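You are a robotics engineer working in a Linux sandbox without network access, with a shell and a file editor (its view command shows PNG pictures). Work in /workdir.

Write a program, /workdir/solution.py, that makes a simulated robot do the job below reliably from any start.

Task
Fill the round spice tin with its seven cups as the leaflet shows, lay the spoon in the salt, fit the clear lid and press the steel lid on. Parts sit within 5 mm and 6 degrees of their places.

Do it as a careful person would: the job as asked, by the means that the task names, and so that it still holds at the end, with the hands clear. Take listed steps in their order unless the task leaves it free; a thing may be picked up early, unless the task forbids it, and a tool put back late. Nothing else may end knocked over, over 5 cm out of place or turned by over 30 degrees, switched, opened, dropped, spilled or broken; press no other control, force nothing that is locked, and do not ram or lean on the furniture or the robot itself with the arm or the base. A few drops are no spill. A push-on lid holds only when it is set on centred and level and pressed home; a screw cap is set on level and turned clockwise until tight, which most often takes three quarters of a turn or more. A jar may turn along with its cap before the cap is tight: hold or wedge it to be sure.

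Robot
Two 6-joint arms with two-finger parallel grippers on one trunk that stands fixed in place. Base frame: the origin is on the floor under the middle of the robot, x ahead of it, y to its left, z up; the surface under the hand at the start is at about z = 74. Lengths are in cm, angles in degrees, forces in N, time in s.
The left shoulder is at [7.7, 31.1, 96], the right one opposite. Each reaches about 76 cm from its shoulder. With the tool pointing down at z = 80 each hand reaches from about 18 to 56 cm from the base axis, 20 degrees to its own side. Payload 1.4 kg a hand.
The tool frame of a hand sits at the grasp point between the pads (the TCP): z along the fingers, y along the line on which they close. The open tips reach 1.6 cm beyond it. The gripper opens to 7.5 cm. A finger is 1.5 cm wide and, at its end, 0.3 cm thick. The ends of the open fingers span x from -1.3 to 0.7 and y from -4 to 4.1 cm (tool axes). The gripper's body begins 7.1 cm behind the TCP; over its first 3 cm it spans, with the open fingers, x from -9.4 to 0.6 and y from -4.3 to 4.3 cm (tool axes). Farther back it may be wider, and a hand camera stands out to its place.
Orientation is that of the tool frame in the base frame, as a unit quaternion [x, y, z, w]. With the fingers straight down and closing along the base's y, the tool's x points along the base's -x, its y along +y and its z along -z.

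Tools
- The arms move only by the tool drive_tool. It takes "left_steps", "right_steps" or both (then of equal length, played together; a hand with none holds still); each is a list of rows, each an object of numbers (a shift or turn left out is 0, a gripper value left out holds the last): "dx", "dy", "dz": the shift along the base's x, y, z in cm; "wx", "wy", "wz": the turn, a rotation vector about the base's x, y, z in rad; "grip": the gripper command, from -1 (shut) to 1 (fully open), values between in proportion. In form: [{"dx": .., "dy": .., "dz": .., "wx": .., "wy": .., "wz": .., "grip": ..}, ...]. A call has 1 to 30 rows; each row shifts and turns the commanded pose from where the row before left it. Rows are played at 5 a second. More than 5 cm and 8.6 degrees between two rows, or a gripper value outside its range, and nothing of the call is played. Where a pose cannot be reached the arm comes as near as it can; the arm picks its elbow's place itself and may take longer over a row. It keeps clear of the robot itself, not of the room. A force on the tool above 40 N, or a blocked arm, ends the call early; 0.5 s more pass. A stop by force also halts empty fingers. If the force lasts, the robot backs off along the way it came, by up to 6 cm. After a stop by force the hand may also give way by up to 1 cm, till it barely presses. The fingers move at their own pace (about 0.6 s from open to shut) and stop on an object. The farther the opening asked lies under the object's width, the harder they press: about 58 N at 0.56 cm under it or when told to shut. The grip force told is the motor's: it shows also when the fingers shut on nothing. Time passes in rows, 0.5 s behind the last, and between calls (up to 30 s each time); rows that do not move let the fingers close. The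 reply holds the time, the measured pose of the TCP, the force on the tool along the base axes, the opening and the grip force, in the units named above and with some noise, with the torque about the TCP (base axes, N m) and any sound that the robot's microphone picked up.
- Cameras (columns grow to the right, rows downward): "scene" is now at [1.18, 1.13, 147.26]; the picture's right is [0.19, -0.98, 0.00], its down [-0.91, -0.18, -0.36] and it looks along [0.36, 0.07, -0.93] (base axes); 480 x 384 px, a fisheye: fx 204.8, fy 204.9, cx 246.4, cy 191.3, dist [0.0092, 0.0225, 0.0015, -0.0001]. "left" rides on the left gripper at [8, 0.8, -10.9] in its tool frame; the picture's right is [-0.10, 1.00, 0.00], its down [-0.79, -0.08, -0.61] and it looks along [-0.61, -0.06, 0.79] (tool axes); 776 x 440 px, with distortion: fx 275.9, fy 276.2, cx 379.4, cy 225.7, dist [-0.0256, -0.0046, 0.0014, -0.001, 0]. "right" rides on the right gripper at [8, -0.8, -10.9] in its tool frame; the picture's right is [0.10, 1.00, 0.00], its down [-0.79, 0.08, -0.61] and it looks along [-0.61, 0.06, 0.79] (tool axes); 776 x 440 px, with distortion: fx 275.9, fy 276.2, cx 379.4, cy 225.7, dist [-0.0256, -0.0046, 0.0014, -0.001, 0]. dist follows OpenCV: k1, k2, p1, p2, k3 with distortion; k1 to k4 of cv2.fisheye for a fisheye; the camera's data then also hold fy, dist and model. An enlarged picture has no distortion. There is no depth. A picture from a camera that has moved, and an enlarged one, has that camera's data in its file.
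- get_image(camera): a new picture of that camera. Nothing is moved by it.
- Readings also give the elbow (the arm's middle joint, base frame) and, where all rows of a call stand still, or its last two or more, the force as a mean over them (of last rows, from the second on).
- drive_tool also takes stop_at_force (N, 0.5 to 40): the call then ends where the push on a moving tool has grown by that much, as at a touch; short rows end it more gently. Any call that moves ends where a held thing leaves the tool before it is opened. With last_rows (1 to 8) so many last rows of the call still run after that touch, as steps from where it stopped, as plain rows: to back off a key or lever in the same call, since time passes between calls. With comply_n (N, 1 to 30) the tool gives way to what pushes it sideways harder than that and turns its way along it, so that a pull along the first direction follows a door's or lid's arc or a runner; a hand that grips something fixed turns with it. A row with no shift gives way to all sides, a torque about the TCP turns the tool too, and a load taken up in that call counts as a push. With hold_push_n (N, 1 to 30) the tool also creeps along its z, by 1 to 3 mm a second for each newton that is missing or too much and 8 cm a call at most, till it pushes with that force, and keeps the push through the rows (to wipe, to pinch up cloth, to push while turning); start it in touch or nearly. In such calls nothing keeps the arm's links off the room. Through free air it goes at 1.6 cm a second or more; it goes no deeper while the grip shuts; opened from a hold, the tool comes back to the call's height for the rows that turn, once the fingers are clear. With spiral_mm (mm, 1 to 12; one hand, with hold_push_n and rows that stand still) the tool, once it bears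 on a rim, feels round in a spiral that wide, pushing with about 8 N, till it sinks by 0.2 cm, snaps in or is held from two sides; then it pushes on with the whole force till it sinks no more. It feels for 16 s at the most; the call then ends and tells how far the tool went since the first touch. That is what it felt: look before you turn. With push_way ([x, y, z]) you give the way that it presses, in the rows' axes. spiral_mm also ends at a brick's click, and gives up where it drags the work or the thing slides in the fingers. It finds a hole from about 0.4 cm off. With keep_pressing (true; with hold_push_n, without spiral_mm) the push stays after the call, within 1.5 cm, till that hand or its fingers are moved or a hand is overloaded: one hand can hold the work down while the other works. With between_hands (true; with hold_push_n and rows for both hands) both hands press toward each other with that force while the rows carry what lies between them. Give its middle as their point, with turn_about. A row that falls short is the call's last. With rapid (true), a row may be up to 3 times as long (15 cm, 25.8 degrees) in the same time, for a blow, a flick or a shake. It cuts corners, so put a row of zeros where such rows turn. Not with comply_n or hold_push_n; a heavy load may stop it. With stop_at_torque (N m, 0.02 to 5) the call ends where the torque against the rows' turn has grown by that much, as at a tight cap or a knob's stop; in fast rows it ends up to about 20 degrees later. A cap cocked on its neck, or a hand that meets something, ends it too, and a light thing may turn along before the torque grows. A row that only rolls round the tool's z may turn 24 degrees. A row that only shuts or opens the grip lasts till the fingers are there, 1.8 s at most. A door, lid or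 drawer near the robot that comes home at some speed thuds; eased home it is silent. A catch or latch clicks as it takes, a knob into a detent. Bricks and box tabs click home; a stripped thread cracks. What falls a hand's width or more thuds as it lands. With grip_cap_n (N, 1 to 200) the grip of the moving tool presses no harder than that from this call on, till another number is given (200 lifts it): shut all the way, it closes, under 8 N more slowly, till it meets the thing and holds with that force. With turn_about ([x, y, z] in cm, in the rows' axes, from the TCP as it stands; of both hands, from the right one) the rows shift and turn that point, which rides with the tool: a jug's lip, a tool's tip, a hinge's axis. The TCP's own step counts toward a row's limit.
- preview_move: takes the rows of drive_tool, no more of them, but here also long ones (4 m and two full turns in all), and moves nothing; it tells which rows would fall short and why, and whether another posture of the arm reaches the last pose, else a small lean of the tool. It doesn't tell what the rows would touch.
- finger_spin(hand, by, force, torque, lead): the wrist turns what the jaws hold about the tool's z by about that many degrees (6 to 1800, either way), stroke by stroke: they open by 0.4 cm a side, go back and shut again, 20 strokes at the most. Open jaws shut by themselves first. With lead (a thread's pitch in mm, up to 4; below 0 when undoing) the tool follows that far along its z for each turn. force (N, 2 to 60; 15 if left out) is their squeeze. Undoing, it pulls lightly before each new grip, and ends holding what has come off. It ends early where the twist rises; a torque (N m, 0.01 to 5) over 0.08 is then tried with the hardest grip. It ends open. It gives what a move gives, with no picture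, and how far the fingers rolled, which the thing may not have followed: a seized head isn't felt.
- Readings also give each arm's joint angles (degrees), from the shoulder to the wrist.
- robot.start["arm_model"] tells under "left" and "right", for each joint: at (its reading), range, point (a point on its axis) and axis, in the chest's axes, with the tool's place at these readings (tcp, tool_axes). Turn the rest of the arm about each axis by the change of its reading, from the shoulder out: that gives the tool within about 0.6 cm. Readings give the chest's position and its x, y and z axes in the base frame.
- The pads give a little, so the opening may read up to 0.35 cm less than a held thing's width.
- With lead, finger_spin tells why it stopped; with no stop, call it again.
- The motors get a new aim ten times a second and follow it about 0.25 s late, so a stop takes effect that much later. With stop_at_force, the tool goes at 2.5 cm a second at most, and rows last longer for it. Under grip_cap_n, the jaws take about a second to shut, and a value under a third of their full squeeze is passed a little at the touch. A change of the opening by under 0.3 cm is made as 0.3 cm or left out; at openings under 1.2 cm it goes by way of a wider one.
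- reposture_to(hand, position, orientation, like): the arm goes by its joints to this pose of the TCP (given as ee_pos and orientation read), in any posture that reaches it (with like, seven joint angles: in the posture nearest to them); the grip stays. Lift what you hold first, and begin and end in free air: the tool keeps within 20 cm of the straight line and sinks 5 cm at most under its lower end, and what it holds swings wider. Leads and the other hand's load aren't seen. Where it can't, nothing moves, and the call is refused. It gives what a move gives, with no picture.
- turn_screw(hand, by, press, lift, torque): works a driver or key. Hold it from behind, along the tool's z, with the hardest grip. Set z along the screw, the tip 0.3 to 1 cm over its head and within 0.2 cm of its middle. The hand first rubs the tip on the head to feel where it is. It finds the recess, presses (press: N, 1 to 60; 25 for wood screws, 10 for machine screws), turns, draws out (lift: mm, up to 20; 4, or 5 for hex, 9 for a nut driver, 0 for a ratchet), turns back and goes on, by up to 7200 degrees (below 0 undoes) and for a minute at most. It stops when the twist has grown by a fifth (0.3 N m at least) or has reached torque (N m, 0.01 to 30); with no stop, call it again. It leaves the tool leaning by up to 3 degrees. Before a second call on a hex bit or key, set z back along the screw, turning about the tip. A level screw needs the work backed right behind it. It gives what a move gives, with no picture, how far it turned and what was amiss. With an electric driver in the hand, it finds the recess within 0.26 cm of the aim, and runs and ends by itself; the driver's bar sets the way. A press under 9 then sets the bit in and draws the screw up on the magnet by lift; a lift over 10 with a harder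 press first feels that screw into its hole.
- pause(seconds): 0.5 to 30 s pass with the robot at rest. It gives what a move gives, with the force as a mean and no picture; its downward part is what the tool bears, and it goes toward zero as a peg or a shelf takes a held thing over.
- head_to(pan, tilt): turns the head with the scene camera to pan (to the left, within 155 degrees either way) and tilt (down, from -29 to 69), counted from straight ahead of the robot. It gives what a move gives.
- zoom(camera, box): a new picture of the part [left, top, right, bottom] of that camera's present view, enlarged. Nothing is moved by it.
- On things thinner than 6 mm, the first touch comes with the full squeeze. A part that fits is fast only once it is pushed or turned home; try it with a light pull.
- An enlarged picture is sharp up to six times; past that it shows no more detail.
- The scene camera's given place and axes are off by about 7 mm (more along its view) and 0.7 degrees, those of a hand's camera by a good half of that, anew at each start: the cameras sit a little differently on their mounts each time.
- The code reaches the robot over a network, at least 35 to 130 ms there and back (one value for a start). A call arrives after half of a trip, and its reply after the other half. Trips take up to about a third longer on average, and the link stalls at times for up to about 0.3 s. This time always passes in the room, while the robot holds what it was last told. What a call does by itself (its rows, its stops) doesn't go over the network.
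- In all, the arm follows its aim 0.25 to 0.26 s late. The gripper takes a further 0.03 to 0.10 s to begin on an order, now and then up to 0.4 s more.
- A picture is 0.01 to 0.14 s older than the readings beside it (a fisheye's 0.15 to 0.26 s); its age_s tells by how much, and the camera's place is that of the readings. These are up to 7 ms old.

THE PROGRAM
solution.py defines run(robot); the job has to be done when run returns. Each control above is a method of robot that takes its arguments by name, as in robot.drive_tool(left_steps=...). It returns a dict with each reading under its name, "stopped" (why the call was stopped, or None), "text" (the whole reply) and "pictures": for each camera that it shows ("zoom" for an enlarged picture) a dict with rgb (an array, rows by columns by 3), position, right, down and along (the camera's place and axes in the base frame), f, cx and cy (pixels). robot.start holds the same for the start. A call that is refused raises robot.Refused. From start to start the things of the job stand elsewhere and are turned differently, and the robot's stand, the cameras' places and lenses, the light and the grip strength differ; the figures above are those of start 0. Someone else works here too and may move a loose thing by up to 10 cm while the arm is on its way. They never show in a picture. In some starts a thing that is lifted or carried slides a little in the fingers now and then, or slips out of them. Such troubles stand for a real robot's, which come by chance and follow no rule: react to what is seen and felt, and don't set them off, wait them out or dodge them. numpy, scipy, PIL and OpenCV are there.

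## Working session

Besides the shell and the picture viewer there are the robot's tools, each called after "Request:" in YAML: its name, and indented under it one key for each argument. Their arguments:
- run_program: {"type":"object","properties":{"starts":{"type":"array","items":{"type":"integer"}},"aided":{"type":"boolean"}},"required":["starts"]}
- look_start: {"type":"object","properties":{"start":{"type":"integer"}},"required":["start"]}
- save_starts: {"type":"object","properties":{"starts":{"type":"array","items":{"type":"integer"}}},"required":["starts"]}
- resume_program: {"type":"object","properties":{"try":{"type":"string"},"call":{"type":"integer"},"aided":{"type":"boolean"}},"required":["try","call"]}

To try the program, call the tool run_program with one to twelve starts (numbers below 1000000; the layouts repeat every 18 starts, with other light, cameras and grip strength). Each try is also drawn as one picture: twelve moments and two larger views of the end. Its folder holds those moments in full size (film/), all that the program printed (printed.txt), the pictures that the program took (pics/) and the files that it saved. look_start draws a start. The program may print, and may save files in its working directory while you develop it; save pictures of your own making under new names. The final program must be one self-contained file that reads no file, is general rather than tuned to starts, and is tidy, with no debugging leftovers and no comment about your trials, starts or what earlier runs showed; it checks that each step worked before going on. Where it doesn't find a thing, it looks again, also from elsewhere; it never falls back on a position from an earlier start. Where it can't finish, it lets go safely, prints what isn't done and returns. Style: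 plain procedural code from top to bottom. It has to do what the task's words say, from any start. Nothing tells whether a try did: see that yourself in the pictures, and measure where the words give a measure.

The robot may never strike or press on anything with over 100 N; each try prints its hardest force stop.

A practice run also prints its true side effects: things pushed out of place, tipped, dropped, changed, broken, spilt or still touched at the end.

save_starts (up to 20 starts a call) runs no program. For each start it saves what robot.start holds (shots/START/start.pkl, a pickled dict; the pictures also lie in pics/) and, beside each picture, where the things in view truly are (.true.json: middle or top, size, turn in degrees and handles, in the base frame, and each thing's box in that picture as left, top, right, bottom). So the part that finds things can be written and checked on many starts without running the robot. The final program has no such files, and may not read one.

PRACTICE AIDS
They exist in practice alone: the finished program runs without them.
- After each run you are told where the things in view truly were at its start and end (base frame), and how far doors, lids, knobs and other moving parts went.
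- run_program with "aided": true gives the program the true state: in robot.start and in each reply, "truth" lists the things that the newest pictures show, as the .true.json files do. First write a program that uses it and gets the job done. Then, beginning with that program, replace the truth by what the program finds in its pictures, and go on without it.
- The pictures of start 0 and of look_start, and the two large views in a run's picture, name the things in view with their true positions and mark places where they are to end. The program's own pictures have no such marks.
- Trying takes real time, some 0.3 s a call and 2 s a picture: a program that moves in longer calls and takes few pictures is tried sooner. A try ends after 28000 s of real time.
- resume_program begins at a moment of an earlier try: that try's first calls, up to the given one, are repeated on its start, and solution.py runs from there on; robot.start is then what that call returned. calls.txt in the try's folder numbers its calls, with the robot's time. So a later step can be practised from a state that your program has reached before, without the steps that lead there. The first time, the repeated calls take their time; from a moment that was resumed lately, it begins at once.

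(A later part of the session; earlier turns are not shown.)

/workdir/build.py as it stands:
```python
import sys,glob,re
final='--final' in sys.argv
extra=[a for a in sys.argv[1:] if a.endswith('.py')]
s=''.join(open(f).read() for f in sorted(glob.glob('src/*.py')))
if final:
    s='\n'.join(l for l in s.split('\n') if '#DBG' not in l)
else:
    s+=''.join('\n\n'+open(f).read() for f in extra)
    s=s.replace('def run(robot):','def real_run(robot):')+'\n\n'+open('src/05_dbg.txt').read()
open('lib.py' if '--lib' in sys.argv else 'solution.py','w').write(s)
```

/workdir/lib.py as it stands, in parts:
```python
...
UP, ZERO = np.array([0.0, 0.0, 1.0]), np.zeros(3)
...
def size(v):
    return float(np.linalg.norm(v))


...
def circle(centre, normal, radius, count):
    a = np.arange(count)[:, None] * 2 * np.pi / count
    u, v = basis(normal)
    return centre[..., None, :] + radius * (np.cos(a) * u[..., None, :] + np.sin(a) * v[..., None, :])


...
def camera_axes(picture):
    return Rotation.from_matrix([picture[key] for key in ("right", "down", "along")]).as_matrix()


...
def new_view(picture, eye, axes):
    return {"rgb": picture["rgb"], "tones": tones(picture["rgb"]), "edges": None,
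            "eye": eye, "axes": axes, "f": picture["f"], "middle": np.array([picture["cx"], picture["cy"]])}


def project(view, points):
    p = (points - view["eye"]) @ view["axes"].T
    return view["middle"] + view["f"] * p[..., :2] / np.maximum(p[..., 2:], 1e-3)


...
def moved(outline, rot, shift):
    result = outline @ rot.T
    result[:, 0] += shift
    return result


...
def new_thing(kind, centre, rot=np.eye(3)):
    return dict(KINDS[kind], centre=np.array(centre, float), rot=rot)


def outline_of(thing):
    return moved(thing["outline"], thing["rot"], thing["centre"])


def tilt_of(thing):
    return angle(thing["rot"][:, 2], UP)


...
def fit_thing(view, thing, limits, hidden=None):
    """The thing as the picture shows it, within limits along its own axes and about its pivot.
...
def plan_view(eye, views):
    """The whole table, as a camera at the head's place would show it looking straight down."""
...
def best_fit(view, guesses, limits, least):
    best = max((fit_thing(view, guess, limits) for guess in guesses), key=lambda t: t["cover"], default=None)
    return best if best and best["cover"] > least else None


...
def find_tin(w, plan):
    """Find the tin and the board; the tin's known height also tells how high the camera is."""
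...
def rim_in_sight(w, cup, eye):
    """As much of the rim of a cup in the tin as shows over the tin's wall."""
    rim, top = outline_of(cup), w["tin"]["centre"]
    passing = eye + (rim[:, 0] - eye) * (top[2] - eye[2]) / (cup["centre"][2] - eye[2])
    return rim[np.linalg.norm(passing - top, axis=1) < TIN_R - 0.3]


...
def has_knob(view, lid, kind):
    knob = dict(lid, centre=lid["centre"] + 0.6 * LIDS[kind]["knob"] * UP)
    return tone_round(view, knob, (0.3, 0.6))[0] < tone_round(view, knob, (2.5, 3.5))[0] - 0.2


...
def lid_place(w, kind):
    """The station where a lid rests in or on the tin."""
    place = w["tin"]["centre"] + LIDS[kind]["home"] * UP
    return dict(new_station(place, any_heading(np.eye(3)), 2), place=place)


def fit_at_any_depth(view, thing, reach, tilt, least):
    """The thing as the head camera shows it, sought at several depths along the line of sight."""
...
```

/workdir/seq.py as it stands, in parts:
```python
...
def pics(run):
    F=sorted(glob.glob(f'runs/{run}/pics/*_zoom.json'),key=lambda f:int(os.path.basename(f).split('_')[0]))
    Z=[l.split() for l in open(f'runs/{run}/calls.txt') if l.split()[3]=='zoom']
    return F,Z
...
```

Request:
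run_program:
  starts: [90056,90057,90058,90060,90061,90062,90063,90064,90065,90066,90067,90068]

```text
start 90056: the program ran to its end; ended at 1638 s after 1242 calls; force stops 0; side effects: none; picture: runs/057_start90056/film.png
truly, at the start (base frame, cm): round spice tin middle [53.5, -2.0, 77.4], turned -90.0 degrees; salt cup middle [50.0, 17.5, 76.8], turned -90.0 degrees; turmeric cup middle [41.0, 26.5, 76.8], turned -90.0 degrees; chilli cup middle [59.0, 35.5, 76.8], turned -90.0 degrees; fennel cup middle [59.0, 17.5, 76.8], turned -90.0 degrees; mustard cup middle [52.9, 43.3, 76.0], turned -12.0 degrees; coriander cup middle [41.3, 40.3, 76.8], turned -9.0 degrees; cumin cup middle [63.4, 27.3, 76.8], turned -18.0 degrees; little spice spoon middle [39.7, 12.4, 75.0], turned 157.0 degrees; clear inner lid middle [39.8, -49.3, 75.5], turned 8.0 degrees; spice tin lid middle [54.7, -24.9, 76.1], turned 91.0 degrees; grey drying mat middle [50.1, -33.4, 74.2], turned -89.0 degrees; square beech board middle [50.0, 26.5, 74.4], turned -90.0 degrees
truly, at the end (base frame, cm): round spice tin middle [53.5, -2.0, 77.4], turned -90.0 degrees; salt cup middle [53.5, -2.2, 76.3], turned -109.0 degrees; turmeric cup middle [59.4, -1.8, 76.3], turned -146.0 degrees; chilli cup middle [56.4, 3.0, 76.3], turned -134.0 degrees; mustard cup middle [47.7, -2.2, 76.3], turned -41.0 degrees; coriander cup middle [50.7, -7.0, 76.3], turned -46.0 degrees; little spice spoon middle [53.4, -2.2, 76.9], turned -91.0 degrees; clear inner lid middle [53.5, -2.1, 79.3], turned 89.0 degrees; spice tin lid middle [53.5, -2.0, 81.4], turned 115.0 degrees
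Done.

start 90057: the program ran to its end; ended at 936 s after 780 calls; force stops 0; side effects: none; picture: runs/057_start90057/film.png
truly, at the start (base frame, cm): round spice tin middle [43.5, -2.0, 77.4], turned -90.0 degrees; salt cup middle [40.0, 17.5, 76.8], turned -90.0 degrees; turmeric cup middle [29.5, 27.7, 76.8], turned 2.0 degrees; chilli cup middle [58.4, 36.9, 76.0], turned -141.0 degrees; fennel cup middle [49.0, 17.5, 76.8], turned -90.0 degrees; mustard cup middle [37.0, 41.7, 76.5], turned 172.0 degrees; coriander cup middle [27.6, 42.9, 76.4], turned -69.0 degrees; cumin cup middle [58.4, 24.2, 76.0], turned 138.0 degrees; little spice spoon middle [34.4, 17.5, 75.2], turned -90.0 degrees; clear inner lid middle [37.0, -45.9, 75.5], turned 67.0 degrees; spice tin lid middle [42.9, -24.3, 76.1], turned 86.0 degrees; square beech board middle [40.0, 26.5, 74.4], turned -90.0 degrees; grey drying mat middle [37.6, -32.5, 74.2], turned -94.0 degrees
truly, at the end (base frame, cm): round spice tin middle [43.5, -2.0, 77.4], turned -90.0 degrees; salt cup middle [43.6, -2.1, 76.3], turned -110.0 degrees; turmeric cup middle [49.4, -2.1, 76.3], turned -74.0 degrees; chilli cup middle [46.4, 2.9, 76.3], turned -107.0 degrees; fennel cup middle [40.7, 3.0, 76.3], turned -135.0 degrees; mustard cup middle [37.9, -2.0, 76.3], turned 146.0 degrees; coriander cup middle [40.6, -7.0, 76.3], turned -50.0 degrees; cumin cup middle [46.4, -7.0, 76.3], turned 68.0 degrees; little spice spoon middle [43.6, -2.2, 76.9], turned -91.0 degrees; clear inner lid middle [43.5, -2.0, 79.3], turned 132.0 degrees; spice tin lid middle [43.5, -2.0, 81.4], turned 96.0 degrees; grey drying mat middle [37.6, -32.5, 74.2], turned -94.0 degrees; square beech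 board middle [40.0, 26.5, 74.4], turned -90.0 degrees
Done.

start 90058: the program ran to its end; ended at 1031 s after 830 calls; force stops 0; side effects: none; picture: runs/057_start90058/film.png
truly, at the start (base frame, cm): round spice tin middle [43.5, -7.0, 77.4], turned -90.0 degrees; salt cup middle [25.2, 21.7, 76.6], turned 74.0 degrees; turmeric cup middle [49.9, 37.2, 76.5], turned -21.0 degrees; chilli cup middle [56.2, 28.6, 76.4], turned -114.0 degrees; fennel cup middle [49.0, 12.5, 76.8], turned -90.0 degrees; mustard cup middle [30.2, 32.1, 76.8], turned -147.0 degrees; coriander cup middle [38.8, 21.2, 76.8], turned 44.0 degrees; cumin cup middle [57.4, 14.9, 76.0], turned -79.0 degrees; little spice spoon middle [30.2, 6.4, 75.0], turned -117.0 degrees; clear inner lid middle [30.8, -51.6, 75.5], turned 17.0 degrees; spice tin lid middle [44.8, -28.9, 76.1], turned 94.0 degrees; grey drying mat middle [40.7, -37.7, 74.2], turned -86.0 degrees; square beech board middle [40.0, 21.5, 74.4], turned -90.0 degrees
truly, at the end (base frame, cm): round spice tin middle [43.5, -7.0, 77.4], turned -90.0 degrees; salt cup middle [43.6, -7.1, 76.3], turned -42.0 degrees; turmeric cup middle [49.2, -7.0, 76.3], turned -49.0 degrees; chilli cup middle [46.4, -1.9, 76.3], turned -78.0 degrees; fennel cup middle [40.6, -2.1, 76.3], turned -174.0 degrees; mustard cup middle [37.8, -7.0, 76.3], turned -86.0 degrees; coriander cup middle [40.7, -11.9, 76.3], turned 10.0 degrees; cumin cup middle [46.5, -12.0, 76.3], turned -137.0 degrees; little spice spoon middle [43.5, -7.1, 76.9], turned -90.0 degrees; clear inner lid middle [43.4, -7.0, 79.3], turned -171.0 degrees; spice tin lid middle [43.5, -7.0, 81.4], turned 129.0 degrees; grey drying mat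 middle [40.7, -37.7, 74.2], turned -86.0 degrees
Done.

start 90060: the program ran to its end; ended at 1160 s after 926 calls; force stops 0; side effects: none; picture: runs/057_start90060/film.png
truly, at the start (base frame, cm): round spice tin middle [51.7, -24.2, 77.4], turned -88.0 degrees; salt cup middle [50.0, -2.5, 76.8], turned -90.0 degrees; turmeric cup middle [41.0, 6.5, 76.8], turned -90.0 degrees; chilli cup middle [68.3, 16.8, 76.0], turned -66.0 degrees; fennel cup middle [59.0, -2.5, 76.8], turned -90.0 degrees; mustard cup middle [58.5, 4.7, 76.8], turned -100.0 degrees; coriander cup middle [51.9, 12.9, 76.8], turned -102.0 degrees; cumin cup middle [68.9, 7.4, 76.0], turned 161.0 degrees; little spice spoon middle [44.4, -8.0, 74.7], turned -1.0 degrees; clear inner lid middle [50.5, -69.0, 75.5], turned 147.0 degrees; spice tin lid middle [56.0, -46.7, 76.1], turned 178.0 degrees; square beech board middle [50.0, 6.5, 74.4], turned -90.0 degrees
truly, at the end (base frame, cm): round spice tin middle [51.7, -24.2, 77.4], turned -88.0 degrees; salt cup middle [51.9, -24.2, 76.3], turned -115.0 degrees; turmeric cup middle [57.6, -24.1, 76.3], turned -150.0 degrees; fennel cup middle [49.0, -19.2, 76.3], turned -25.0 degrees; mustard cup middle [46.1, -24.1, 76.3], turned -145.0 degrees; coriander cup middle [48.8, -29.1, 76.3], turned -152.0 degrees; little spice spoon middle [51.9, -24.4, 76.9], turned -87.0 degrees; spice tin lid middle [51.7, -24.2, 81.4], turned -157.0 degrees; grey drying mat middle [52.6, -58.8, 74.2], turned -94.0 degrees
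Done.

start 90061: the program ran to its end; ended at 1714 s after 1447 calls; force stops 0; side effects: none; picture: runs/057_start90061/film.png
truly, at the start (base frame, cm): round spice tin middle [50.5, -23.7, 77.4], turned -90.0 degrees; salt cup middle [49.9, -0.6, 76.8], turned -90.0 degrees; turmeric cup middle [38.6, 10.6, 76.8], turned -172.0 degrees; chilli cup middle [70.3, 12.7, 76.0], turned -151.0 degrees; fennel cup middle [63.2, 1.5, 76.8], turned -180.0 degrees; mustard cup middle [38.2, 21.0, 76.8], turned -169.0 degrees; coriander cup middle [50.4, 12.9, 76.8], turned -56.0 degrees; cumin cup middle [58.9, 8.4, 76.8], turned -90.0 degrees; little spice spoon middle [43.1, -4.7, 75.2], turned -128.0 degrees; clear inner lid middle [41.9, -71.8, 75.5], turned 173.0 degrees; spice tin lid middle [53.1, -49.2, 76.1], turned 21.0 degrees; grey drying mat middle [52.5, -56.7, 74.2], turned -92.0 degrees; square beech board middle [49.9, 8.4, 74.4], turned -90.0 degrees
truly, at the end (base frame, cm): round spice tin middle [50.5, -23.7, 77.4], turned -90.0 degrees; salt cup middle [50.6, -23.8, 76.3], turned -116.0 degrees; turmeric cup middle [56.4, -23.8, 76.3], turned 123.0 degrees; chilli cup middle [53.2, -18.6, 76.3], turned -140.0 degrees; fennel cup middle [47.7, -18.7, 76.3], turned 84.0 degrees; mustard cup middle [45.1, -23.9, 76.3], turned 110.0 degrees; coriander cup middle [47.7, -29.0, 76.3], turned 4.0 degrees; cumin cup middle [53.4, -28.9, 76.3], turned 129.0 degrees; little spice spoon middle [50.6, -23.9, 76.9], turned -90.0 degrees; clear inner lid middle [50.6, -23.9, 79.3], turned -56.0 degrees; spice tin lid middle [53.1, -49.2, 76.1], turned 21.0 degrees; grey drying mat middle [52.5, -56.7, 74.2], turned -92.0 degrees
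A move was cut short: stopped in row 17 (left hand): the held thing left the tool; the commanded pose is now the measured one
A move was cut short: stopped in row 3 (right hand): the held thing left the tool; the commanded pose is now the measured one
Not done: the clear lid fitted, the steel lid pressed on

start 90062: the program ran to its end; ended at 1056 s after 863 calls; force stops 0; side effects: none; picture: runs/057_start90062/film.png
truly, at the start (base frame, cm): round spice tin middle [42.0, -10.3, 77.4], turned -91.0 degrees; salt cup middle [40.0, 12.5, 76.8], turned -90.0 degrees; turmeric cup middle [28.5, 21.2, 76.8], turned 93.0 degrees; chilli cup middle [58.6, 21.7, 76.0], turned -122.0 degrees; fennel cup middle [49.0, 12.5, 76.8], turned -90.0 degrees; mustard cup middle [37.6, 22.9, 76.8], turned 61.0 degrees; coriander cup middle [46.5, 30.6, 76.8], turned -142.0 degrees; cumin cup middle [49.0, 21.5, 76.8], turned -90.0 degrees; little spice spoon middle [30.2, 11.2, 75.2], turned -76.0 degrees; clear inner lid middle [30.6, -53.3, 75.5], turned 88.0 degrees; spice tin lid middle [45.9, -32.3, 76.1], turned 92.0 degrees; grey drying mat middle [41.4, -40.9, 74.2], turned -88.0 degrees; square beech board middle [40.0, 21.5, 74.4], turned -90.0 degrees
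truly, at the end (base frame, cm): round spice tin middle [42.0, -10.3, 77.4], turned -91.0 degrees; salt cup middle [42.1, -10.5, 76.3], turned -110.0 degrees; turmeric cup middle [47.9, -10.4, 76.3], turned 175.0 degrees; fennel cup middle [39.2, -5.4, 76.3], turned -131.0 degrees; mustard cup middle [36.3, -10.2, 76.3], turned 74.0 degrees; cumin cup middle [44.8, -15.4, 76.3], turned -152.0 degrees; little spice spoon middle [42.0, -10.5, 76.9], turned -90.0 degrees; spice tin lid middle [42.0, -10.3, 81.4], turned -148.0 degrees; grey drying mat middle [41.4, -40.9, 74.2], turned -88.0 degrees
Done.

start 90063: the program ran to its end; ended at 1380 s after 1086 calls; force stops 0; side effects: none; picture: runs/057_start90063/film.png
truly, at the start (base frame, cm): round spice tin middle [48.5, -7.0, 77.4], turned -90.0 degrees; salt cup middle [40.9, 6.8, 76.7], turned -108.0 degrees; turmeric cup middle [36.0, 21.5, 76.8], turned -90.0 degrees; chilli cup middle [54.2, 27.2, 76.8], turned -143.0 degrees; fennel cup middle [61.6, 14.0, 76.3], turned 88.0 degrees; mustard cup middle [33.2, 37.5, 76.4], turned -119.0 degrees; coriander cup middle [51.1, 37.5, 76.4], turned 55.0 degrees; cumin cup middle [64.9, 25.6, 76.0], turned -87.0 degrees; little spice spoon middle [31.0, 15.2, 74.9], turned 48.0 degrees; clear inner lid middle [40.9, -55.5, 75.5], turned -106.0 degrees; spice tin lid middle [43.2, -30.8, 76.1], turned -147.0 degrees; grey drying mat middle [44.9, -38.2, 74.2], turned -90.0 degrees; square beech board middle [45.0, 21.5, 74.4], turned -90.0 degrees
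truly, at the end (base frame, cm): round spice tin middle [48.5, -7.0, 77.4], turned -90.0 degrees; salt cup middle [48.5, -7.0, 76.3], turned 162.0 degrees; turmeric cup middle [54.2, -7.0, 76.3], turned -158.0 degrees; mustard cup middle [42.9, -6.9, 76.3], turned -170.0 degrees; coriander cup middle [45.7, -11.9, 76.3], turned -8.0 degrees; little spice spoon middle [48.3, -7.1, 76.9], turned -90.0 degrees; spice tin lid middle [48.5, -7.0, 81.4], turned -117.0 degrees; grey drying mat middle [44.9, -38.2, 74.2], turned -90.0 degrees
A move was cut short: stopped in row 3 (left hand): the held thing left the tool; the commanded pose is now the measured one
Done.

start 90064: the program ran to its end; ended at 1296 s after 1010 calls; force stops 0; side effects: none; picture: runs/057_start90064/film.png
truly, at the start (base frame, cm): round spice tin middle [35.4, -14.4, 77.4], turned -83.0 degrees; salt cup middle [32.6, 1.7, 76.6], turned -6.0 degrees; turmeric cup middle [23.1, 15.4, 76.8], turned 154.0 degrees; chilli cup middle [44.0, 25.5, 76.8], turned -90.0 degrees; fennel cup middle [44.0, 7.5, 76.8], turned -90.0 degrees; mustard cup middle [25.4, 29.8, 76.8], turned -132.0 degrees; coriander cup middle [34.1, 23.0, 76.8], turned 94.0 degrees; cumin cup middle [44.0, 16.5, 76.8], turned -90.0 degrees; little spice spoon middle [20.1, 3.9, 75.0], turned 152.0 degrees; clear inner lid middle [28.7, -58.4, 75.5], turned 85.0 degrees; spice tin lid middle [41.6, -40.2, 76.1], turned 82.0 degrees; square beech board middle [35.0, 16.5, 74.4], turned -90.0 degrees; spice tin leaflet middle [69.3, -15.4, 87.3], turned -96.0 degrees; grey drying mat middle [35.7, -47.9, 74.2], turned -98.0 degrees
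truly, at the end (base frame, cm): round spice tin middle [35.4, -14.4, 77.4], turned -83.0 degrees; salt cup middle [35.5, -14.4, 76.3], turned -114.0 degrees; turmeric cup middle [41.1, -14.5, 76.3], turned -7.0 degrees; chilli cup middle [38.4, -9.4, 76.3], turned -55.0 degrees; fennel cup middle [32.7, -9.4, 76.3], turned -17.0 degrees; mustard cup middle [29.8, -14.2, 76.3], turned -97.0 degrees; coriander cup middle [32.5, -19.1, 76.3], turned 108.0 degrees; cumin cup middle [38.4, -19.3, 76.3], turned -141.0 degrees; little spice spoon middle [35.6, -14.6, 76.9], turned -92.0 degrees; clear inner lid middle [35.5, -14.4, 79.3], turned 165.0 degrees; spice tin lid middle [35.4, -14.4, 81.4], turned 92.0 degrees; grey drying mat middle [35.7, -47.9, 74.2], turned -98.0 degrees
Done.

start 90065: the program ran to its end; ended at 1018 s after 847 calls; force stops 0; side effects: none; picture: runs/057_start90065/film.png
truly, at the start (base frame, cm): round spice tin middle [42.2, -7.8, 77.4], turned -90.0 degrees; salt cup middle [45.1, 13.9, 76.8], turned 178.0 degrees; turmeric cup middle [30.4, 37.1, 76.5], turned 118.0 degrees; chilli cup middle [55.4, 28.9, 76.5], turned 22.0 degrees; fennel cup middle [59.2, 17.0, 76.0], turned -157.0 degrees; mustard cup middle [44.2, 38.4, 76.0], turned 91.0 degrees; coriander cup middle [31.3, 20.5, 76.8], turned -26.0 degrees; cumin cup middle [49.0, 21.5, 76.8], turned -90.0 degrees; little spice spoon middle [32.8, 11.5, 75.2], turned -128.0 degrees; clear inner lid middle [41.3, -52.6, 75.5], turned 168.0 degrees; spice tin lid middle [46.3, -30.5, 76.1], turned 93.0 degrees; grey drying mat middle [42.0, -39.3, 74.2], turned -87.0 degrees; square beech board middle [40.0, 21.5, 74.4], turned -90.0 degrees
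truly, at the end (base frame, cm): round spice tin middle [42.3, -7.8, 77.4], turned -90.0 degrees; salt cup middle [42.3, -7.8, 76.3], turned 152.0 degrees; turmeric cup middle [48.1, -7.7, 76.3], turned 29.0 degrees; mustard cup middle [36.6, -7.9, 76.3], turned 76.0 degrees; coriander cup middle [39.6, -12.7, 76.3], turned -106.0 degrees; cumin cup middle [45.3, -12.8, 76.3], turned -154.0 degrees; little spice spoon middle [42.3, -7.7, 76.9], turned -90.0 degrees; clear inner lid middle [42.2, -7.9, 79.3], turned -172.0 degrees; spice tin lid middle [42.3, -7.8, 81.4], turned 168.0 degrees; grey drying mat middle [42.0, -39.3, 74.2], turned -87.0 degrees
Done.

start 90066: the program ran to its end; ended at 1030 s after 793 calls; force stops 0; side effects: none; picture: runs/057_start90066/film.png
truly, at the start (base frame, cm): round spice tin middle [37.9, -24.8, 77.4], turned -89.0 degrees; salt cup middle [35.0, -2.5, 76.8], turned -90.0 degrees; turmeric cup middle [27.9, 5.0, 76.8], turned 104.0 degrees; chilli cup middle [44.0, 15.5, 76.8], turned -90.0 degrees; fennel cup middle [44.0, -2.5, 76.8], turned -90.0 degrees; mustard cup middle [27.4, 16.0, 76.8], turned -94.0 degrees; coriander cup middle [35.9, 22.4, 76.4], turned -13.0 degrees; cumin cup middle [48.7, 7.0, 76.8], turned -34.0 degrees; little spice spoon middle [21.7, -8.1, 74.5], turned 162.0 degrees; clear inner lid middle [36.4, -68.9, 75.5], turned -113.0 degrees; spice tin lid middle [42.0, -46.5, 76.1], turned 90.0 degrees; grey drying mat middle [37.2, -55.0, 74.2], turned -90.0 degrees; spice tin leaflet middle [69.3, -25.3, 87.3], turned -83.0 degrees; square beech board middle [35.0, 6.5, 74.4], turned -90.0 degrees
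truly, at the end (base frame, cm): round spice tin middle [37.9, -24.8, 77.4], turned -89.0 degrees; salt cup middle [38.0, -24.8, 76.3], turned -125.0 degrees; turmeric cup middle [43.8, -24.7, 76.3], turned 20.0 degrees; chilli cup middle [40.9, -19.7, 76.3], turned -89.0 degrees; fennel cup middle [35.0, -19.9, 76.3], turned 130.0 degrees; mustard cup middle [32.5, -24.8, 76.3], turned -159.0 degrees; coriander cup middle [35.0, -29.7, 76.3], turned -44.0 degrees; cumin cup middle [40.8, -29.8, 76.3], turned -149.0 degrees; little spice spoon middle [38.1, -24.8, 76.9], turned -90.0 degrees; spice tin lid middle [37.9, -24.8, 81.4], turned 125.0 degrees; grey drying mat middle [37.2, -55.0, 74.2], turned -90.0 degrees
Done.

start 90067: the program ran to its end; ended at 1283 s after 1011 calls; force stops 0; side effects: none; picture: runs/057_start90067/film.png
truly, at the start (base frame, cm): round spice tin middle [53.5, -12.0, 77.4], turned -90.0 degrees; salt cup middle [57.2, 10.1, 76.8], turned -67.0 degrees; turmeric cup middle [45.0, 15.7, 76.8], turned -110.0 degrees; chilli cup middle [58.7, 21.1, 76.8], turned 94.0 degrees; fennel cup middle [66.6, 14.2, 76.3], turned -4.0 degrees; mustard cup middle [38.7, 24.7, 76.8], turned 64.0 degrees; coriander cup middle [49.5, 32.6, 76.4], turned 10.0 degrees; cumin cup middle [69.8, 24.5, 76.0], turned -133.0 degrees; little spice spoon middle [41.0, 2.3, 74.8], turned 41.0 degrees; clear inner lid middle [41.5, -59.7, 75.5], turned -74.0 degrees; spice tin lid middle [54.0, -32.4, 76.1], turned -91.0 degrees; grey drying mat middle [52.2, -43.2, 74.2], turned -92.0 degrees; square beech board middle [50.0, 16.5, 74.4], turned -90.0 degrees
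truly, at the end (base frame, cm): round spice tin middle [53.5, -12.0, 77.4], turned -90.0 degrees; salt cup middle [53.5, -12.2, 76.3], turned -106.0 degrees; turmeric cup middle [59.3, -12.1, 76.3], turned -175.0 degrees; fennel cup middle [50.7, -7.0, 76.3], turned 35.0 degrees; mustard cup middle [47.9, -12.0, 76.3], turned -8.0 degrees; coriander cup middle [50.7, -17.0, 76.3], turned -26.0 degrees; little spice spoon middle [53.6, -12.3, 76.9], turned -91.0 degrees; spice tin lid middle [53.5, -12.0, 81.4], turned -66.0 degrees
Done.

start 90068: the program ran to its end; ended at 1449 s after 1221 calls; force stops 0; side effects: none; picture: runs/057_start90068/film.png
truly, at the start (base frame, cm): round spice tin middle [48.5, -12.0, 77.4], turned -90.0 degrees; salt cup middle [45.0, 7.5, 76.8], turned -90.0 degrees; turmeric cup middle [44.0, 14.9, 76.8], turned -15.0 degrees; chilli cup middle [64.4, 12.3, 76.0], turned 76.0 degrees; fennel cup middle [54.0, 7.5, 76.8], turned -90.0 degrees; mustard cup middle [38.4, 31.3, 76.7], turned 94.0 degrees; coriander cup middle [48.0, 27.4, 76.8], turned -22.0 degrees; cumin cup middle [61.2, 26.1, 76.4], turned -12.0 degrees; little spice spoon middle [34.7, 0.2, 74.4], turned -91.0 degrees; clear inner lid middle [38.6, -61.5, 75.5], turned -74.0 degrees; spice tin lid middle [36.8, -36.4, 76.1], turned 37.0 degrees; square beech board middle [45.0, 16.5, 74.4], turned -90.0 degrees; grey drying mat middle [46.9, -44.1, 74.2], turned -90.0 degrees
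truly, at the end (base frame, cm): round spice tin middle [48.5, -12.0, 77.4], turned -90.0 degrees; salt cup middle [48.5, -12.0, 76.3], turned -127.0 degrees; turmeric cup middle [54.1, -11.8, 76.3], turned -75.0 degrees; fennel cup middle [45.8, -6.9, 76.3], turned -22.0 degrees; mustard cup middle [42.9, -12.0, 76.3], turned 1.0 degrees; coriander cup middle [45.6, -16.9, 76.3], turned -38.0 degrees; little spice spoon middle [48.4, -12.1, 76.9], turned -90.0 degrees; spice tin lid middle [48.5, -12.0, 81.4], turned 77.0 degrees; grey drying mat middle [46.9, -44.1, 74.2], turned -90.0 degrees
Done.
```

```bash
cd /workdir; cat seq.py; awk '{print $2,$4}' runs/057_start90061/calls.txt | awk '{if($2!=p){printf "%s:%s(%d) ", $1,$2,NR}; p=$2}' | tr ' ' '\n' | tail -150 | tr '\n' ' '; ls runs/057_start90061/pics | tail -3
```

```text
import sys,json,glob,os,re
def pics(run):
    F=sorted(glob.glob(f'runs/{run}/pics/*_zoom.json'),key=lambda f:int(os.path.basename(f).split('_')[0]))
    Z=[l.split() for l in open(f'runs/{run}/calls.txt') if l.split()[3]=='zoom']
    return F,Z
if __name__=='__main__':
    run,t0,t1=sys.argv[1],float(sys.argv[2]),float(sys.argv[3])
    F,Z=pics(run); print(len(F),len(Z))
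    for f,z in zip(F,Z):
        p=json.load(open(f))['position']
        if t0<=float(z[1])<=t1 and p[2]<140: print(z[0],z[1],os.path.basename(f)[:-5],p)
1231.6:drive_tool(1014) 1233.9:zoom(1017) 1235.0:drive_tool(1018) 1237.3:zoom(1021) 1241.2:drive_tool(1022) 1259.3:zoom(1039) 1262.7:drive_tool(1040) 1262.8:zoom(1041) 1264.1:drive_tool(1043) 1268.6:zoom(1048) 1270.1:drive_tool(1050) 1271.5:zoom(1052) 1272.7:drive_tool(1053) 1274.6:zoom(1056) 1275.8:drive_tool(1057) 1279.8:zoom(1062) 1281.1:drive_tool(1063) 1284.0:zoom(1067) 1286.0:drive_tool(1068) 1302.3:zoom(1078) 1311.9:drive_tool(1086) 1311.9:zoom(1087) 1315.8:drive_tool(1088) 1321.2:zoom(1094) 1322.4:drive_tool(1095) 1323.3:zoom(1097) 1324.5:drive_tool(1098) 1326.5:zoom(1101) 1327.7:drive_tool(1102) 1327.7:zoom(1103) 1328.9:drive_tool(1104) 1330.8:zoom(1107) 1332.0:drive_tool(1108) 1335.5:zoom(1112) 1336.8:drive_tool(1113) 1336.8:zoom(1114) 1338.1:drive_tool(1115) 1342.0:zoom(1120) 1344.0:drive_tool(1121) 1359.9:zoom(1131) 1370.4:drive_tool(1147) 1370.5:zoom(1148) 1373.2:drive_tool(1149) 1377.7:zoom(1154) 1379.0:drive_tool(1155) 1380.2:zoom(1157) 1381.5:drive_tool(1158) 1382.5:zoom(1160) 1383.9:drive_tool(1161) 1394.9:zoom(1171) 1400.6:drive_tool(1172) 1400.7:zoom(1173) 1402.5:drive_tool(1175) 1403.7:zoom(1177) 1405.4:drive_tool(1179) 1407.7:zoom(1182) 1409.0:drive_tool(1183) 1413.8:zoom(1189) 1415.1:drive_tool(1190) 1416.1:zoom(1192) 1418.2:drive_tool(1193) 1432.8:zoom(1202) 1439.7:drive_tool(1203) 1439.7:zoom(1204) 1442.6:drive_tool(1205) 1445.9:zoom(1209) 1447.2:drive_tool(1210) 1449.5:zoom(1213) 1450.8:drive_tool(1214) 1450.8:zoom(1215) 1452.1:drive_tool(1216) 1465.1:zoom(1228) 1466.6:drive_tool(1229) 1466.7:zoom(1230) 1469.3:drive_tool(1232) 1470.5:zoom(1234) 1472.0:drive_tool(1236) 1475.3:zoom(1240) 1476.7:drive_tool(1241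) 1482.5:zoom(1248) 1485.0:drive_tool(1249) 1499.9:zoom(1258) 1506.5:drive_tool(1259) 1506.5:zoom(1260) 1509.4:drive_tool(1261) 1512.7:zoom(1265) 1514.0:drive_tool(1266) 1515.0:zoom(1268) 1516.5:drive_tool(1269) 1518.7:zoom(1272) 1520.0:drive_tool(1273) 1533.0:zoom(1285) 1534.6:drive_tool(1286) 1534.6:zoom(1287) 1536.4:drive_tool(1289) 1537.4:zoom(1291) 1539.2:drive_tool(1293) 1541.5:zoom(1296) 1542.8:drive_tool(1297) 1547.8:zoom(1303) 1549.1:drive_tool(1304) 1553.0:zoom(1309) 1555.1:drive_tool(1310) 1568.8:zoom(1318) 1575.4:drive_tool(1319) 1575.4:zoom(1320) 1578.3:drive_tool(1321) 1581.6:zoom(1325) 1582.9:drive_tool(1326) 1585.8:zoom(1330) 1587.1:drive_tool(1331) 1589.4:zoom(1334) 1590.7:drive_tool(1335) 1594.6:zoom(1340) 1596.1:drive_tool(1341) 1609.0:zoom(1353) 1610.5:drive_tool(1354) 1610.6:zoom(1355) 1612.2:drive_tool(1357) 1613.4:zoom(1359) 1614.9:drive_tool(1361) 1614.9:zoom(1362) 1616.7:drive_tool(1364) 1619.0:zoom(1367) 1620.3:drive_tool(1368) 1625.1:zoom(1374) 1627.2:drive_tool(1375) 1641.8:zoom(1384) 1648.4:drive_tool(1385) 1648.4:zoom(1386) 1651.3:drive_tool(1387) 1655.8:zoom(1392) 1657.2:drive_tool(1393) 1661.0:zoom(1398) 1662.5:drive_tool(1399) 1664.7:zoom(1402) 1666.0:drive_tool(1403) 1679.1:zoom(1415) 1680.6:drive_tool(1416) 1680.7:zoom(1417) 1682.3:drive_tool(1419) 1683.5:zoom(1421) 1685.0:drive_tool(1423) 1688.5:zoom(1427) 1689.8:drive_tool(1428) 1695.5:zoom(1435) 1696.8:drive_tool(1436) 1696.9:zoom(1437) 1699.0:drive_tool(1438) 1713.7:zoom(1447) 988_zoom.png
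999_zoom.json
999_zoom.png
```

View /workdir/runs/057_start90061/film.png

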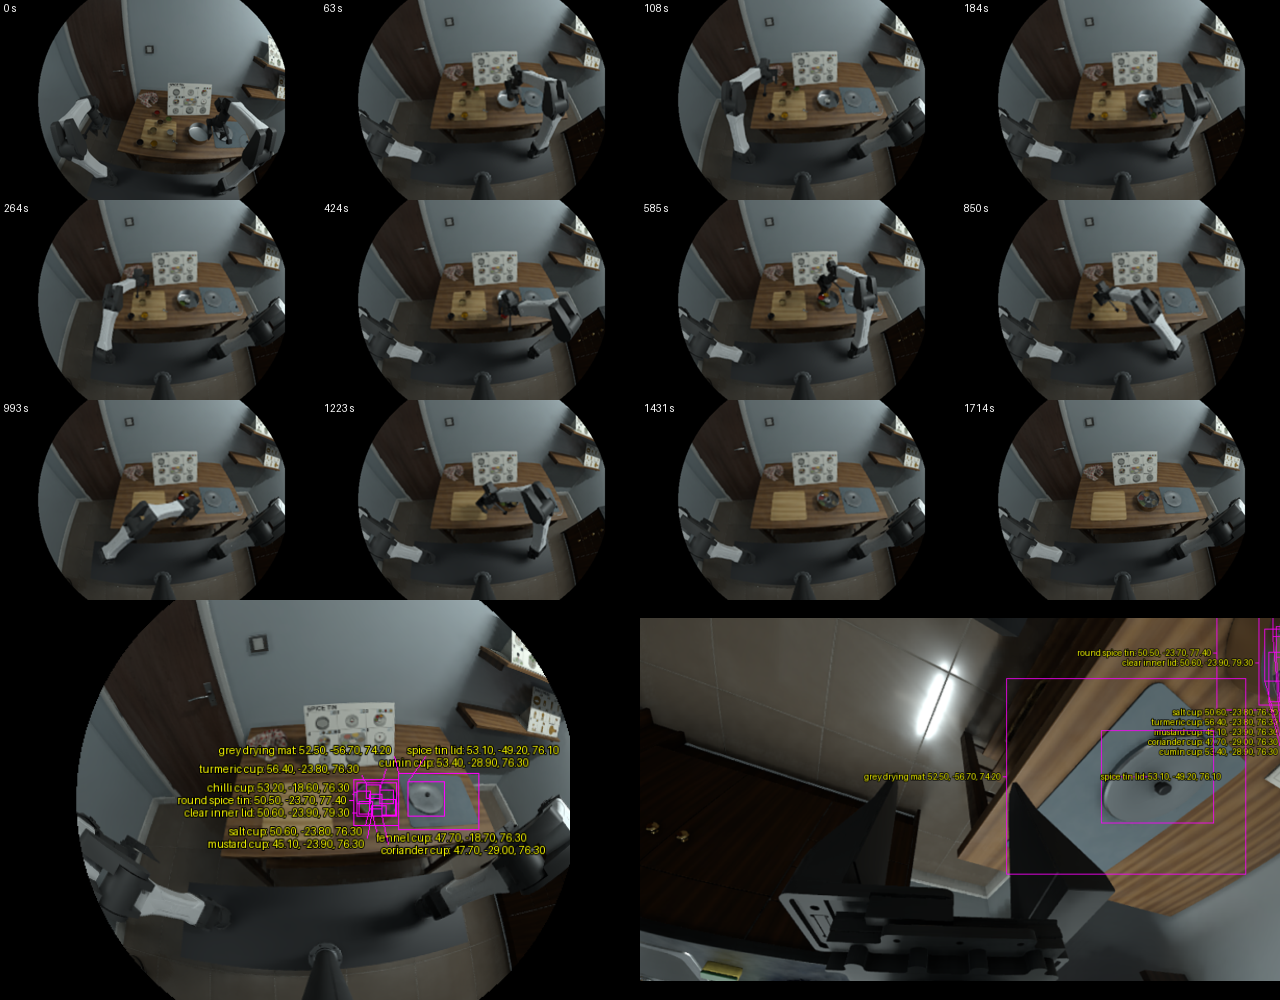

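```bash
cd /workdir; python3 build.py --lib; cat > /tmp/h.py <<'E'
import sys,json; sys.path.insert(0,'/workdir')
from lib import *
import lib
from seq import pics
run=sys.argv[1]
F,Z=pics(run)
by={int(z[0]):f for f,z in zip(F,Z)}
def load(c):
    f=by[c]; p=json.load(open(f)); p={k:(np.array(v) if isinstance(v,list) else v) for k,v in p.items()}
    p["rgb"]=cv2.imread(f[:-5]+'.png')[...,::-1].copy(); return p
def V(c,w):
    p=load(c); return new_view(p,p["position"]-w["head_error"],camera_axes(p))
w={"head_error":ZERO}
c0=int(sys.argv[2])
tiles=[V(c,w) for c in range(c0,c0+8)]
plan=plan_view(tiles[0]["eye"],tiles)
print(find_tin(w,plan),w["tin"]["centre"],w["tin"]["cover"],w["head_error"])
ims=[]
for c in map(int,sys.argv[3:]):
    view=V(c,w); kind="clear lid"
    lid0=new_thing(kind, lid_place(w, kind)["place"])
    a=best_fit(view,[lid0],(0.6,0.6,0.3,2,2,0),0)
    b=fit_at_any_depth(view, dict(lid0, centre=lid0["centre"] + UP), 2.5, 12, 0.0)
    t=fit_thing(view,w["tin"],(1,1,0,0,0,0))
    print(c,by[c][-14:],"tin %.2f"%t["cover"],(t["centre"]-w["tin"]["centre"]).round(2))
    for l in (a,b): print("   %.2f"%l["cover"],(l["centre"]-lid0["centre"]).round(2),"%.1f"%tilt_of(l),has_knob(view,l,kind))
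    im=view["rgb"][...,::-1].copy(); raw=im.copy()
    for l,col in ((a,(0,255,0)),(b,(0,0,255))):
        for p in project(view,outline_of(l)[::3,0]): cv2.circle(im,(int(p[0]),int(p[1])),1,col,-1)
    ims+=[raw,im]
cv2.imwrite('/tmp/a.png',np.hstack([cv2.resize(i,None,fx=640/i.shape[1],fy=640/i.shape[1]) for i in ims[-2:]]))
E
python3 /tmp/h.py 057_start90061 1139 1202 1258 1318 1384 1447
```

```text
True [ 49.79 -23.36  80.8 ] 0.7861859798431396 [-0.   -0.   -1.43]
1202 1260_zoom.json tin 0.72 [-0.04 -0.01 -0.  ]
   0.64 [ 0.19 -0.02 -0.  ] 2.3 True
   0.71 [-0.65  0.24  0.8 ] 0.6 True
1258 1316_zoom.json tin 0.69 [-0.05 -0.01 -0.  ]
   0.64 [0.21 0.05 0.09] 2.1 True
   0.68 [-0.61  0.3   0.99] 1.3 True
1318 1377_zoom.json tin 0.71 [-0.04 -0.01 -0.  ]
   0.64 [ 0.33  0.01 -0.07] 2.2 True
   0.68 [-0.78  0.35  1.07] 0.9 True
1384 1444_zoom.json tin 0.72 [-0.04 -0.01 -0.  ]
   0.64 [ 0.17 -0.01  0.06] 2.1 True
   0.70 [-0.62  0.24  0.79] 0.6 True
1447 1508_zoom.json tin 0.71 [-0.05 -0.01 -0.  ]
   0.66 [ 0.24 -0.02 -0.05] 2.2 True
   0.69 [-0.74  0.29  0.97] 0.5 True
```

View /tmp/a.png

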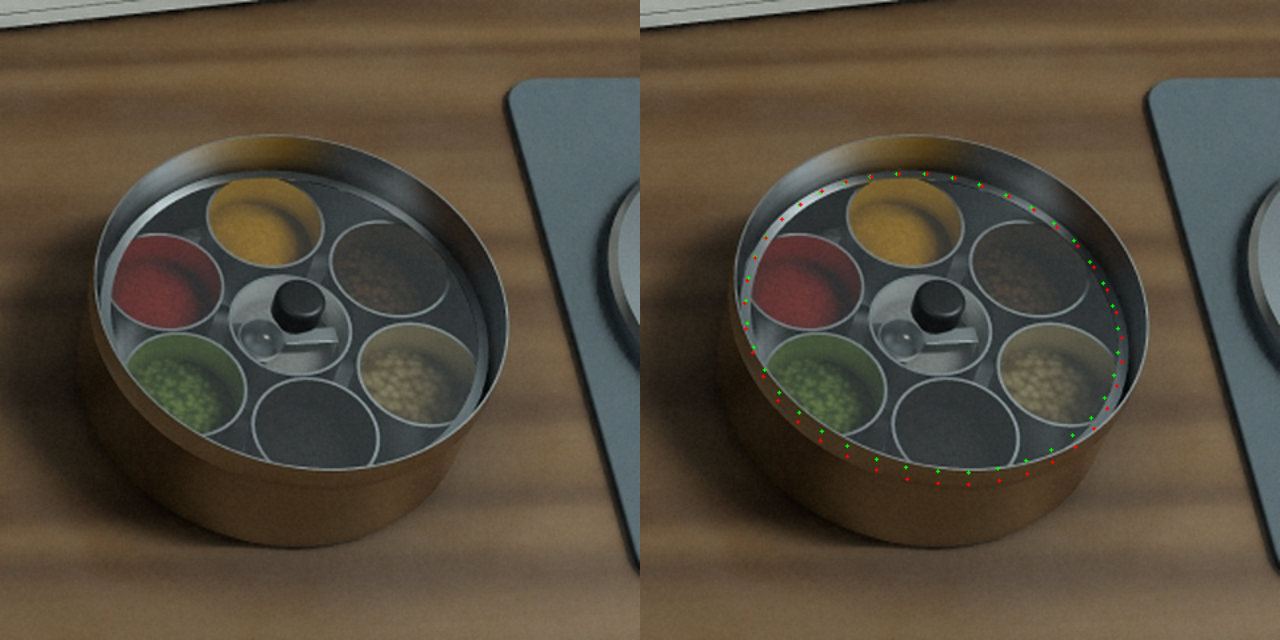

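```bash
cd /workdir; grep -H "ON TIN" runs/0[345]*/log.txt | sed -E 's/runs\/([^/]*)\/log.txt: *[0-9.]* v[0-9]* *ON TIN/\1/' | awk '{c[$1]++; if(c[$1]==1) print}' | tr -d '[]' | sort -k6 -n -r | head -30
```

```text
034_start83 0.77 -0.23 -0.05  0.26 1.42 True
038_start1029 0.80 -0.24 -0.08  0.33 1.15 True
038_start90014 0.75 -0.18  0.15  0.28 1.14 True
046_start90035 0.74 -0.21  0.06  0.2  1.08 True
047_start90049 0.71 -0.19  0.    0.3  1.00 True
038_start1170 0.77 -0.22  0.11  0.29 0.92 True
030_start67 0.71 -0.39 -0.05  0.36 0.90 True
052_start90052 0.77 -0.16 -0.06 -0.01 0.87 True
046_start90030 0.75 -0.02  0.03  0.21 0.84 True
046_start90036 0.74 -0.02  0.   -0.13 0.81 True
031_start67 0.89 -0.06  0.08  0.31 0.77 True
034_start82 0.79 -0.04 -0.17 -0.14 0.76 True
034_start80 0.75 -0.13  0.07  0.27 0.74 True
030_start61 0.70 -0.05 -0.02  0.07 0.70 True
046_start90031 0.57 -1.72  0.33  4.48 0.69 False
040_start90026 0.74 -0.14 -0.03  0.01 0.68 True
038_start90016 0.79 -0.21 -0.    0.38 0.68 True
047_start90055 0.74 -0.07  0.06 -0.   0.64 True
047_start90043 0.68 -0.01 -0.09 -0.07 0.61 True
045_start90023 0.71  0.02 -0.08  0.03 0.60 True
030_start78 0.70 -0.1  -0.04  0.06 0.60 True
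034_start86 0.71 -0.15 -0.01  0.07 0.58 True
034_start76 0.79 -0.02  0.06  0.15 0.58 True
047_start90023 0.77 -0.13  0.13  0.06 0.55 True
030_start57 0.80 0.01 0.01 0.09 0.55 True
030_start59 0.75 -0.13  0.05  0.08 0.54 True
047_start90059 0.69 -0.05 -0.01  0.09 0.51 True
046_start90032 0.71 0.   0.04 0.07 0.48 True
038_start1062 0.72 -0.11 -0.1   0.13 0.48 True
030_start74 0.70 0.01 0.01 0.02 0.48 True
```

```bash
cd /workdir; ls runs | cut -d_ -f1 | uniq -c | tail -25 | tr '\n' ' '; cat > /tmp/h2.py <<'E'
import sys,json,glob,os; sys.path.insert(0,'/workdir')
from lib import *
from seq import pics
from multiprocessing import Pool
def job(run):
    try: F,Z=pics(run)
    except Exception as e: return run+' '+str(e)
    if len(F)!=len(Z): return run+' mismatch'
    by={int(z[0]):f for f,z in zip(F,Z)}
    cs=sorted(by)
    nine=[c for c in cs if all(c+k in by for k in range(9)) and c-1 not in by and c+9 not in by]
    if run=='057_start90061': pairs=[(1202,1139),(1318,1139),(1447,1139)]
    elif not nine: return run+' none'
    else: pairs=[(nine[0],nine[0]+1)]
    def load(c):
        f=by[c]; p=json.load(open(f)); p={k:(np.array(v) if isinstance(v,list) else v) for k,v in p.items()}
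        p["rgb"]=cv2.imread(f[:-5]+'.png')[...,::-1].copy(); return p
    def V(c,w):
        p=load(c); return new_view(p,p["position"]-w["head_error"],camera_axes(p))
    out=[]
    for c,c0 in pairs:
        w={"head_error":ZERO}
        tiles=[V(k,w) for k in range(c0,c0+8)]
        plan=plan_view(tiles[0]["eye"],tiles)
        if not find_tin(w,plan): return run+' no tin'
        view=V(c,w); kind="clear lid"
        lid0=new_thing(kind, lid_place(w, kind)["place"])
        a=fit_thing(view,lid0,(0.6,0.6,0.3,2,2,0))
        vis=dict(lid0,outline=moved(rim_in_sight(w,lid0,view["eye"]),np.eye(3),-lid0["centre"]))
        b=fit_thing(view,vis,(0.6,0.6,0.3,2,2,0))
        d=fit_thing(view,vis,(0.4,0.4,0.2,0,0,0))
        out.append(run+' n%d '%len(vis["outline"])+' | '.join("%.2f %.2f %.1f"%(l["cover"],size(l["centre"]-lid0["centre"]),tilt_of(l)) for l in (a,b,d)))
    return '\n'.join(out)
runs=[os.path.basename(r) for p in sys.argv[1:] for r in sorted(glob.glob('/workdir/runs/%s_*'%p))]
with Pool(4) as P:
    for r in P.imap(job,runs): print(r)
E
nproc; time python3 /tmp/h2.py 057 051 046 047 038
```

```text
      1 032       1 033      10 034      12 035       1 036      10 038      12 039       2 040       1 041       1 042       1 043       1 044       1 045      12 046       6 047       1 048       1 049       1 050      12 051       2 052       1 053       1 054       1 055       1 056      12 057 2
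057_start90056 n72 0.71 0.22 0.9 | 0.94 0.28 1.0 | 0.94 0.26 0.0
057_start90057 n77 0.76 0.42 0.9 | 0.95 0.40 0.7 | 0.94 0.35 0.0
057_start90058 n76 0.77 0.13 1.2 | 0.97 0.10 0.8 | 0.97 0.07 0.0
057_start90060 n71 0.68 0.18 0.6 | 0.87 0.18 0.3 | 0.88 0.15 0.0
057_start90061 n72 0.64 0.19 2.3 | 0.82 0.16 1.3 | 0.80 0.30 0.0
057_start90061 n72 0.64 0.34 2.2 | 0.81 0.18 1.6 | 0.80 0.29 0.0
057_start90061 n72 0.66 0.25 2.2 | 0.82 0.16 1.9 | 0.77 0.28 0.0
057_start90062 n77 0.74 0.27 0.4 | 0.96 0.30 0.3 | 0.96 0.31 0.0
057_start90063 n74 0.77 0.25 0.8 | 0.92 0.18 0.3 | 0.92 0.15 0.0
057_start90064 n80 0.77 0.37 1.1 | 0.91 0.29 0.7 | 0.91 0.29 0.0
057_start90065 n78 0.73 0.53 0.2 | 0.90 0.50 0.5 | 0.89 0.40 0.0
057_start90066 n75 0.70 0.11 0.6 | 0.89 0.11 0.4 | 0.90 0.11 0.0
057_start90067 n71 0.71 0.23 0.4 | 0.90 0.28 0.5 | 0.90 0.26 0.0
057_start90068 n73 0.71 0.09 0.9 | 0.91 0.17 0.9 | 0.89 0.12 0.0
051_start90042 none
051_start90044 n77 0.78 0.26 0.4 | 0.96 0.24 0.2 | 0.94 0.22 0.0
051_start90045 n74 0.69 0.29 0.1 | 0.91 0.32 0.2 | 0.90 0.29 0.0
051_start90046 n80 0.80 0.05 0.4 | 0.93 0.03 0.3 | 0.94 0.03 0.0
051_start90047 n77 0.78 0.12 0.4 | 0.96 0.16 0.5 | 0.95 0.15 0.0
051_start90048 n75 0.72 0.10 0.1 | 0.89 0.07 0.2 | 0.90 0.05 0.0
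051_start90050 n73 0.73 0.29 0.3 | 0.96 0.32 0.2 | 0.95 0.22 0.0
051_start90051 n73 0.70 0.14 0.2 | 0.92 0.08 0.2 | 0.93 0.12 0.0
051_start90052 none
051_start90053 n73 0.73 0.25 0.6 | 0.92 0.21 0.2 | 0.93 0.19 0.0
051_start90054 n76 0.77 0.37 0.6 | 0.96 0.39 0.5 | 0.94 0.32 0.0
051_start90073 n73 0.72 0.10 0.4 | 0.93 0.19 0.2 | 0.92 0.15 0.0
046_start90030 n75 0.75 0.11 0.8 | 0.89 0.11 0.7 | 0.89 0.10 0.0
046_start90031 n71 0.42 0.46 0.8 | 0.45 0.07 1.3 | 0.46 0.42 0.0
046_start90032 n73 0.70 0.22 0.4 | 0.94 0.28 0.6 | 0.93 0.25 0.0
046_start90033 n73 0.71 0.10 0.4 | 0.97 0.09 0.4 | 0.97 0.09 0.0
046_start90034 n76 0.68 0.26 0.1 | 0.86 0.32 0.5 | 0.84 0.24 0.0
046_start90035 n73 0.74 0.18 1.0 | 0.97 0.17 1.0 | 0.92 0.17 0.0
046_start90036 n75 0.74 0.10 0.6 | 0.95 0.10 0.5 | 0.95 0.09 0.0
046_start90037 none
046_start90038 n72 0.74 0.38 0.3 | 0.95 0.48 0.6 | 0.94 0.38 0.0
046_start90039 n76 0.80 0.07 0.1 | 0.96 0.11 0.4 | 0.96 0.06 0.0
046_start90040 n76 0.77 0.26 0.3 | 0.94 0.26 0.4 | 0.94 0.22 0.0
046_start90041 n72 0.74 0.30 0.4 | 0.91 0.30 0.6 | 0.93 0.30 0.0
047_start90023 n73 0.78 0.37 0.4 | 0.95 0.32 0.5 | 0.95 0.30 0.0
047_start90037 none
047_start90043 n71 0.69 0.13 0.7 | 0.93 0.11 0.7 | 0.91 0.09 0.0
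047_start90049 n71 0.68 0.04 0.8 | 0.93 0.02 0.8 | 0.92 0.04 0.0
047_start90055 n73 0.74 0.15 0.7 | 0.93 0.12 0.3 | 0.94 0.14 0.0
047_start90059 n72 0.69 0.18 0.4 | 0.92 0.23 0.1 | 0.92 0.15 0.0
038_start1029 n77 0.80 0.46 1.2 | 0.96 0.46 0.9 | 0.92 0.39 0.0
038_start1062 n76 0.72 0.30 0.7 | 0.93 0.31 0.6 | 0.91 0.30 0.0
038_start1170 n76 0.77 0.47 0.9 | 0.98 0.49 0.8 | 0.94 0.38 0.0
038_start90003 n76 0.79 0.12 0.5 | 0.97 0.10 0.7 | 0.98 0.11 0.0
038_start90012 n76 0.71 0.36 0.2 | 0.89 0.44 0.3 | 0.90 0.35 0.0
038_start90013 n71 0.69 0.11 0.1 | 0.93 0.09 0.3 | 0.93 0.09 0.0
038_start90014 n73 0.75 0.27 1.0 | 0.97 0.35 1.0 | 0.94 0.23 0.0
038_start90015 n72 0.70 0.19 0.0 | 0.93 0.15 0.2 | 0.94 0.16 0.0
038_start90016 n77 0.79 0.42 0.5 | 0.95 0.44 0.6 | 0.92 0.26 0.0
038_start90017 n72 0.72 0.10 0.6 | 0.94 0.06 0.1 | 0.93 0.07 0.0
real	1m2.846s
user	1m54.944s
sys	0m5.254s
```

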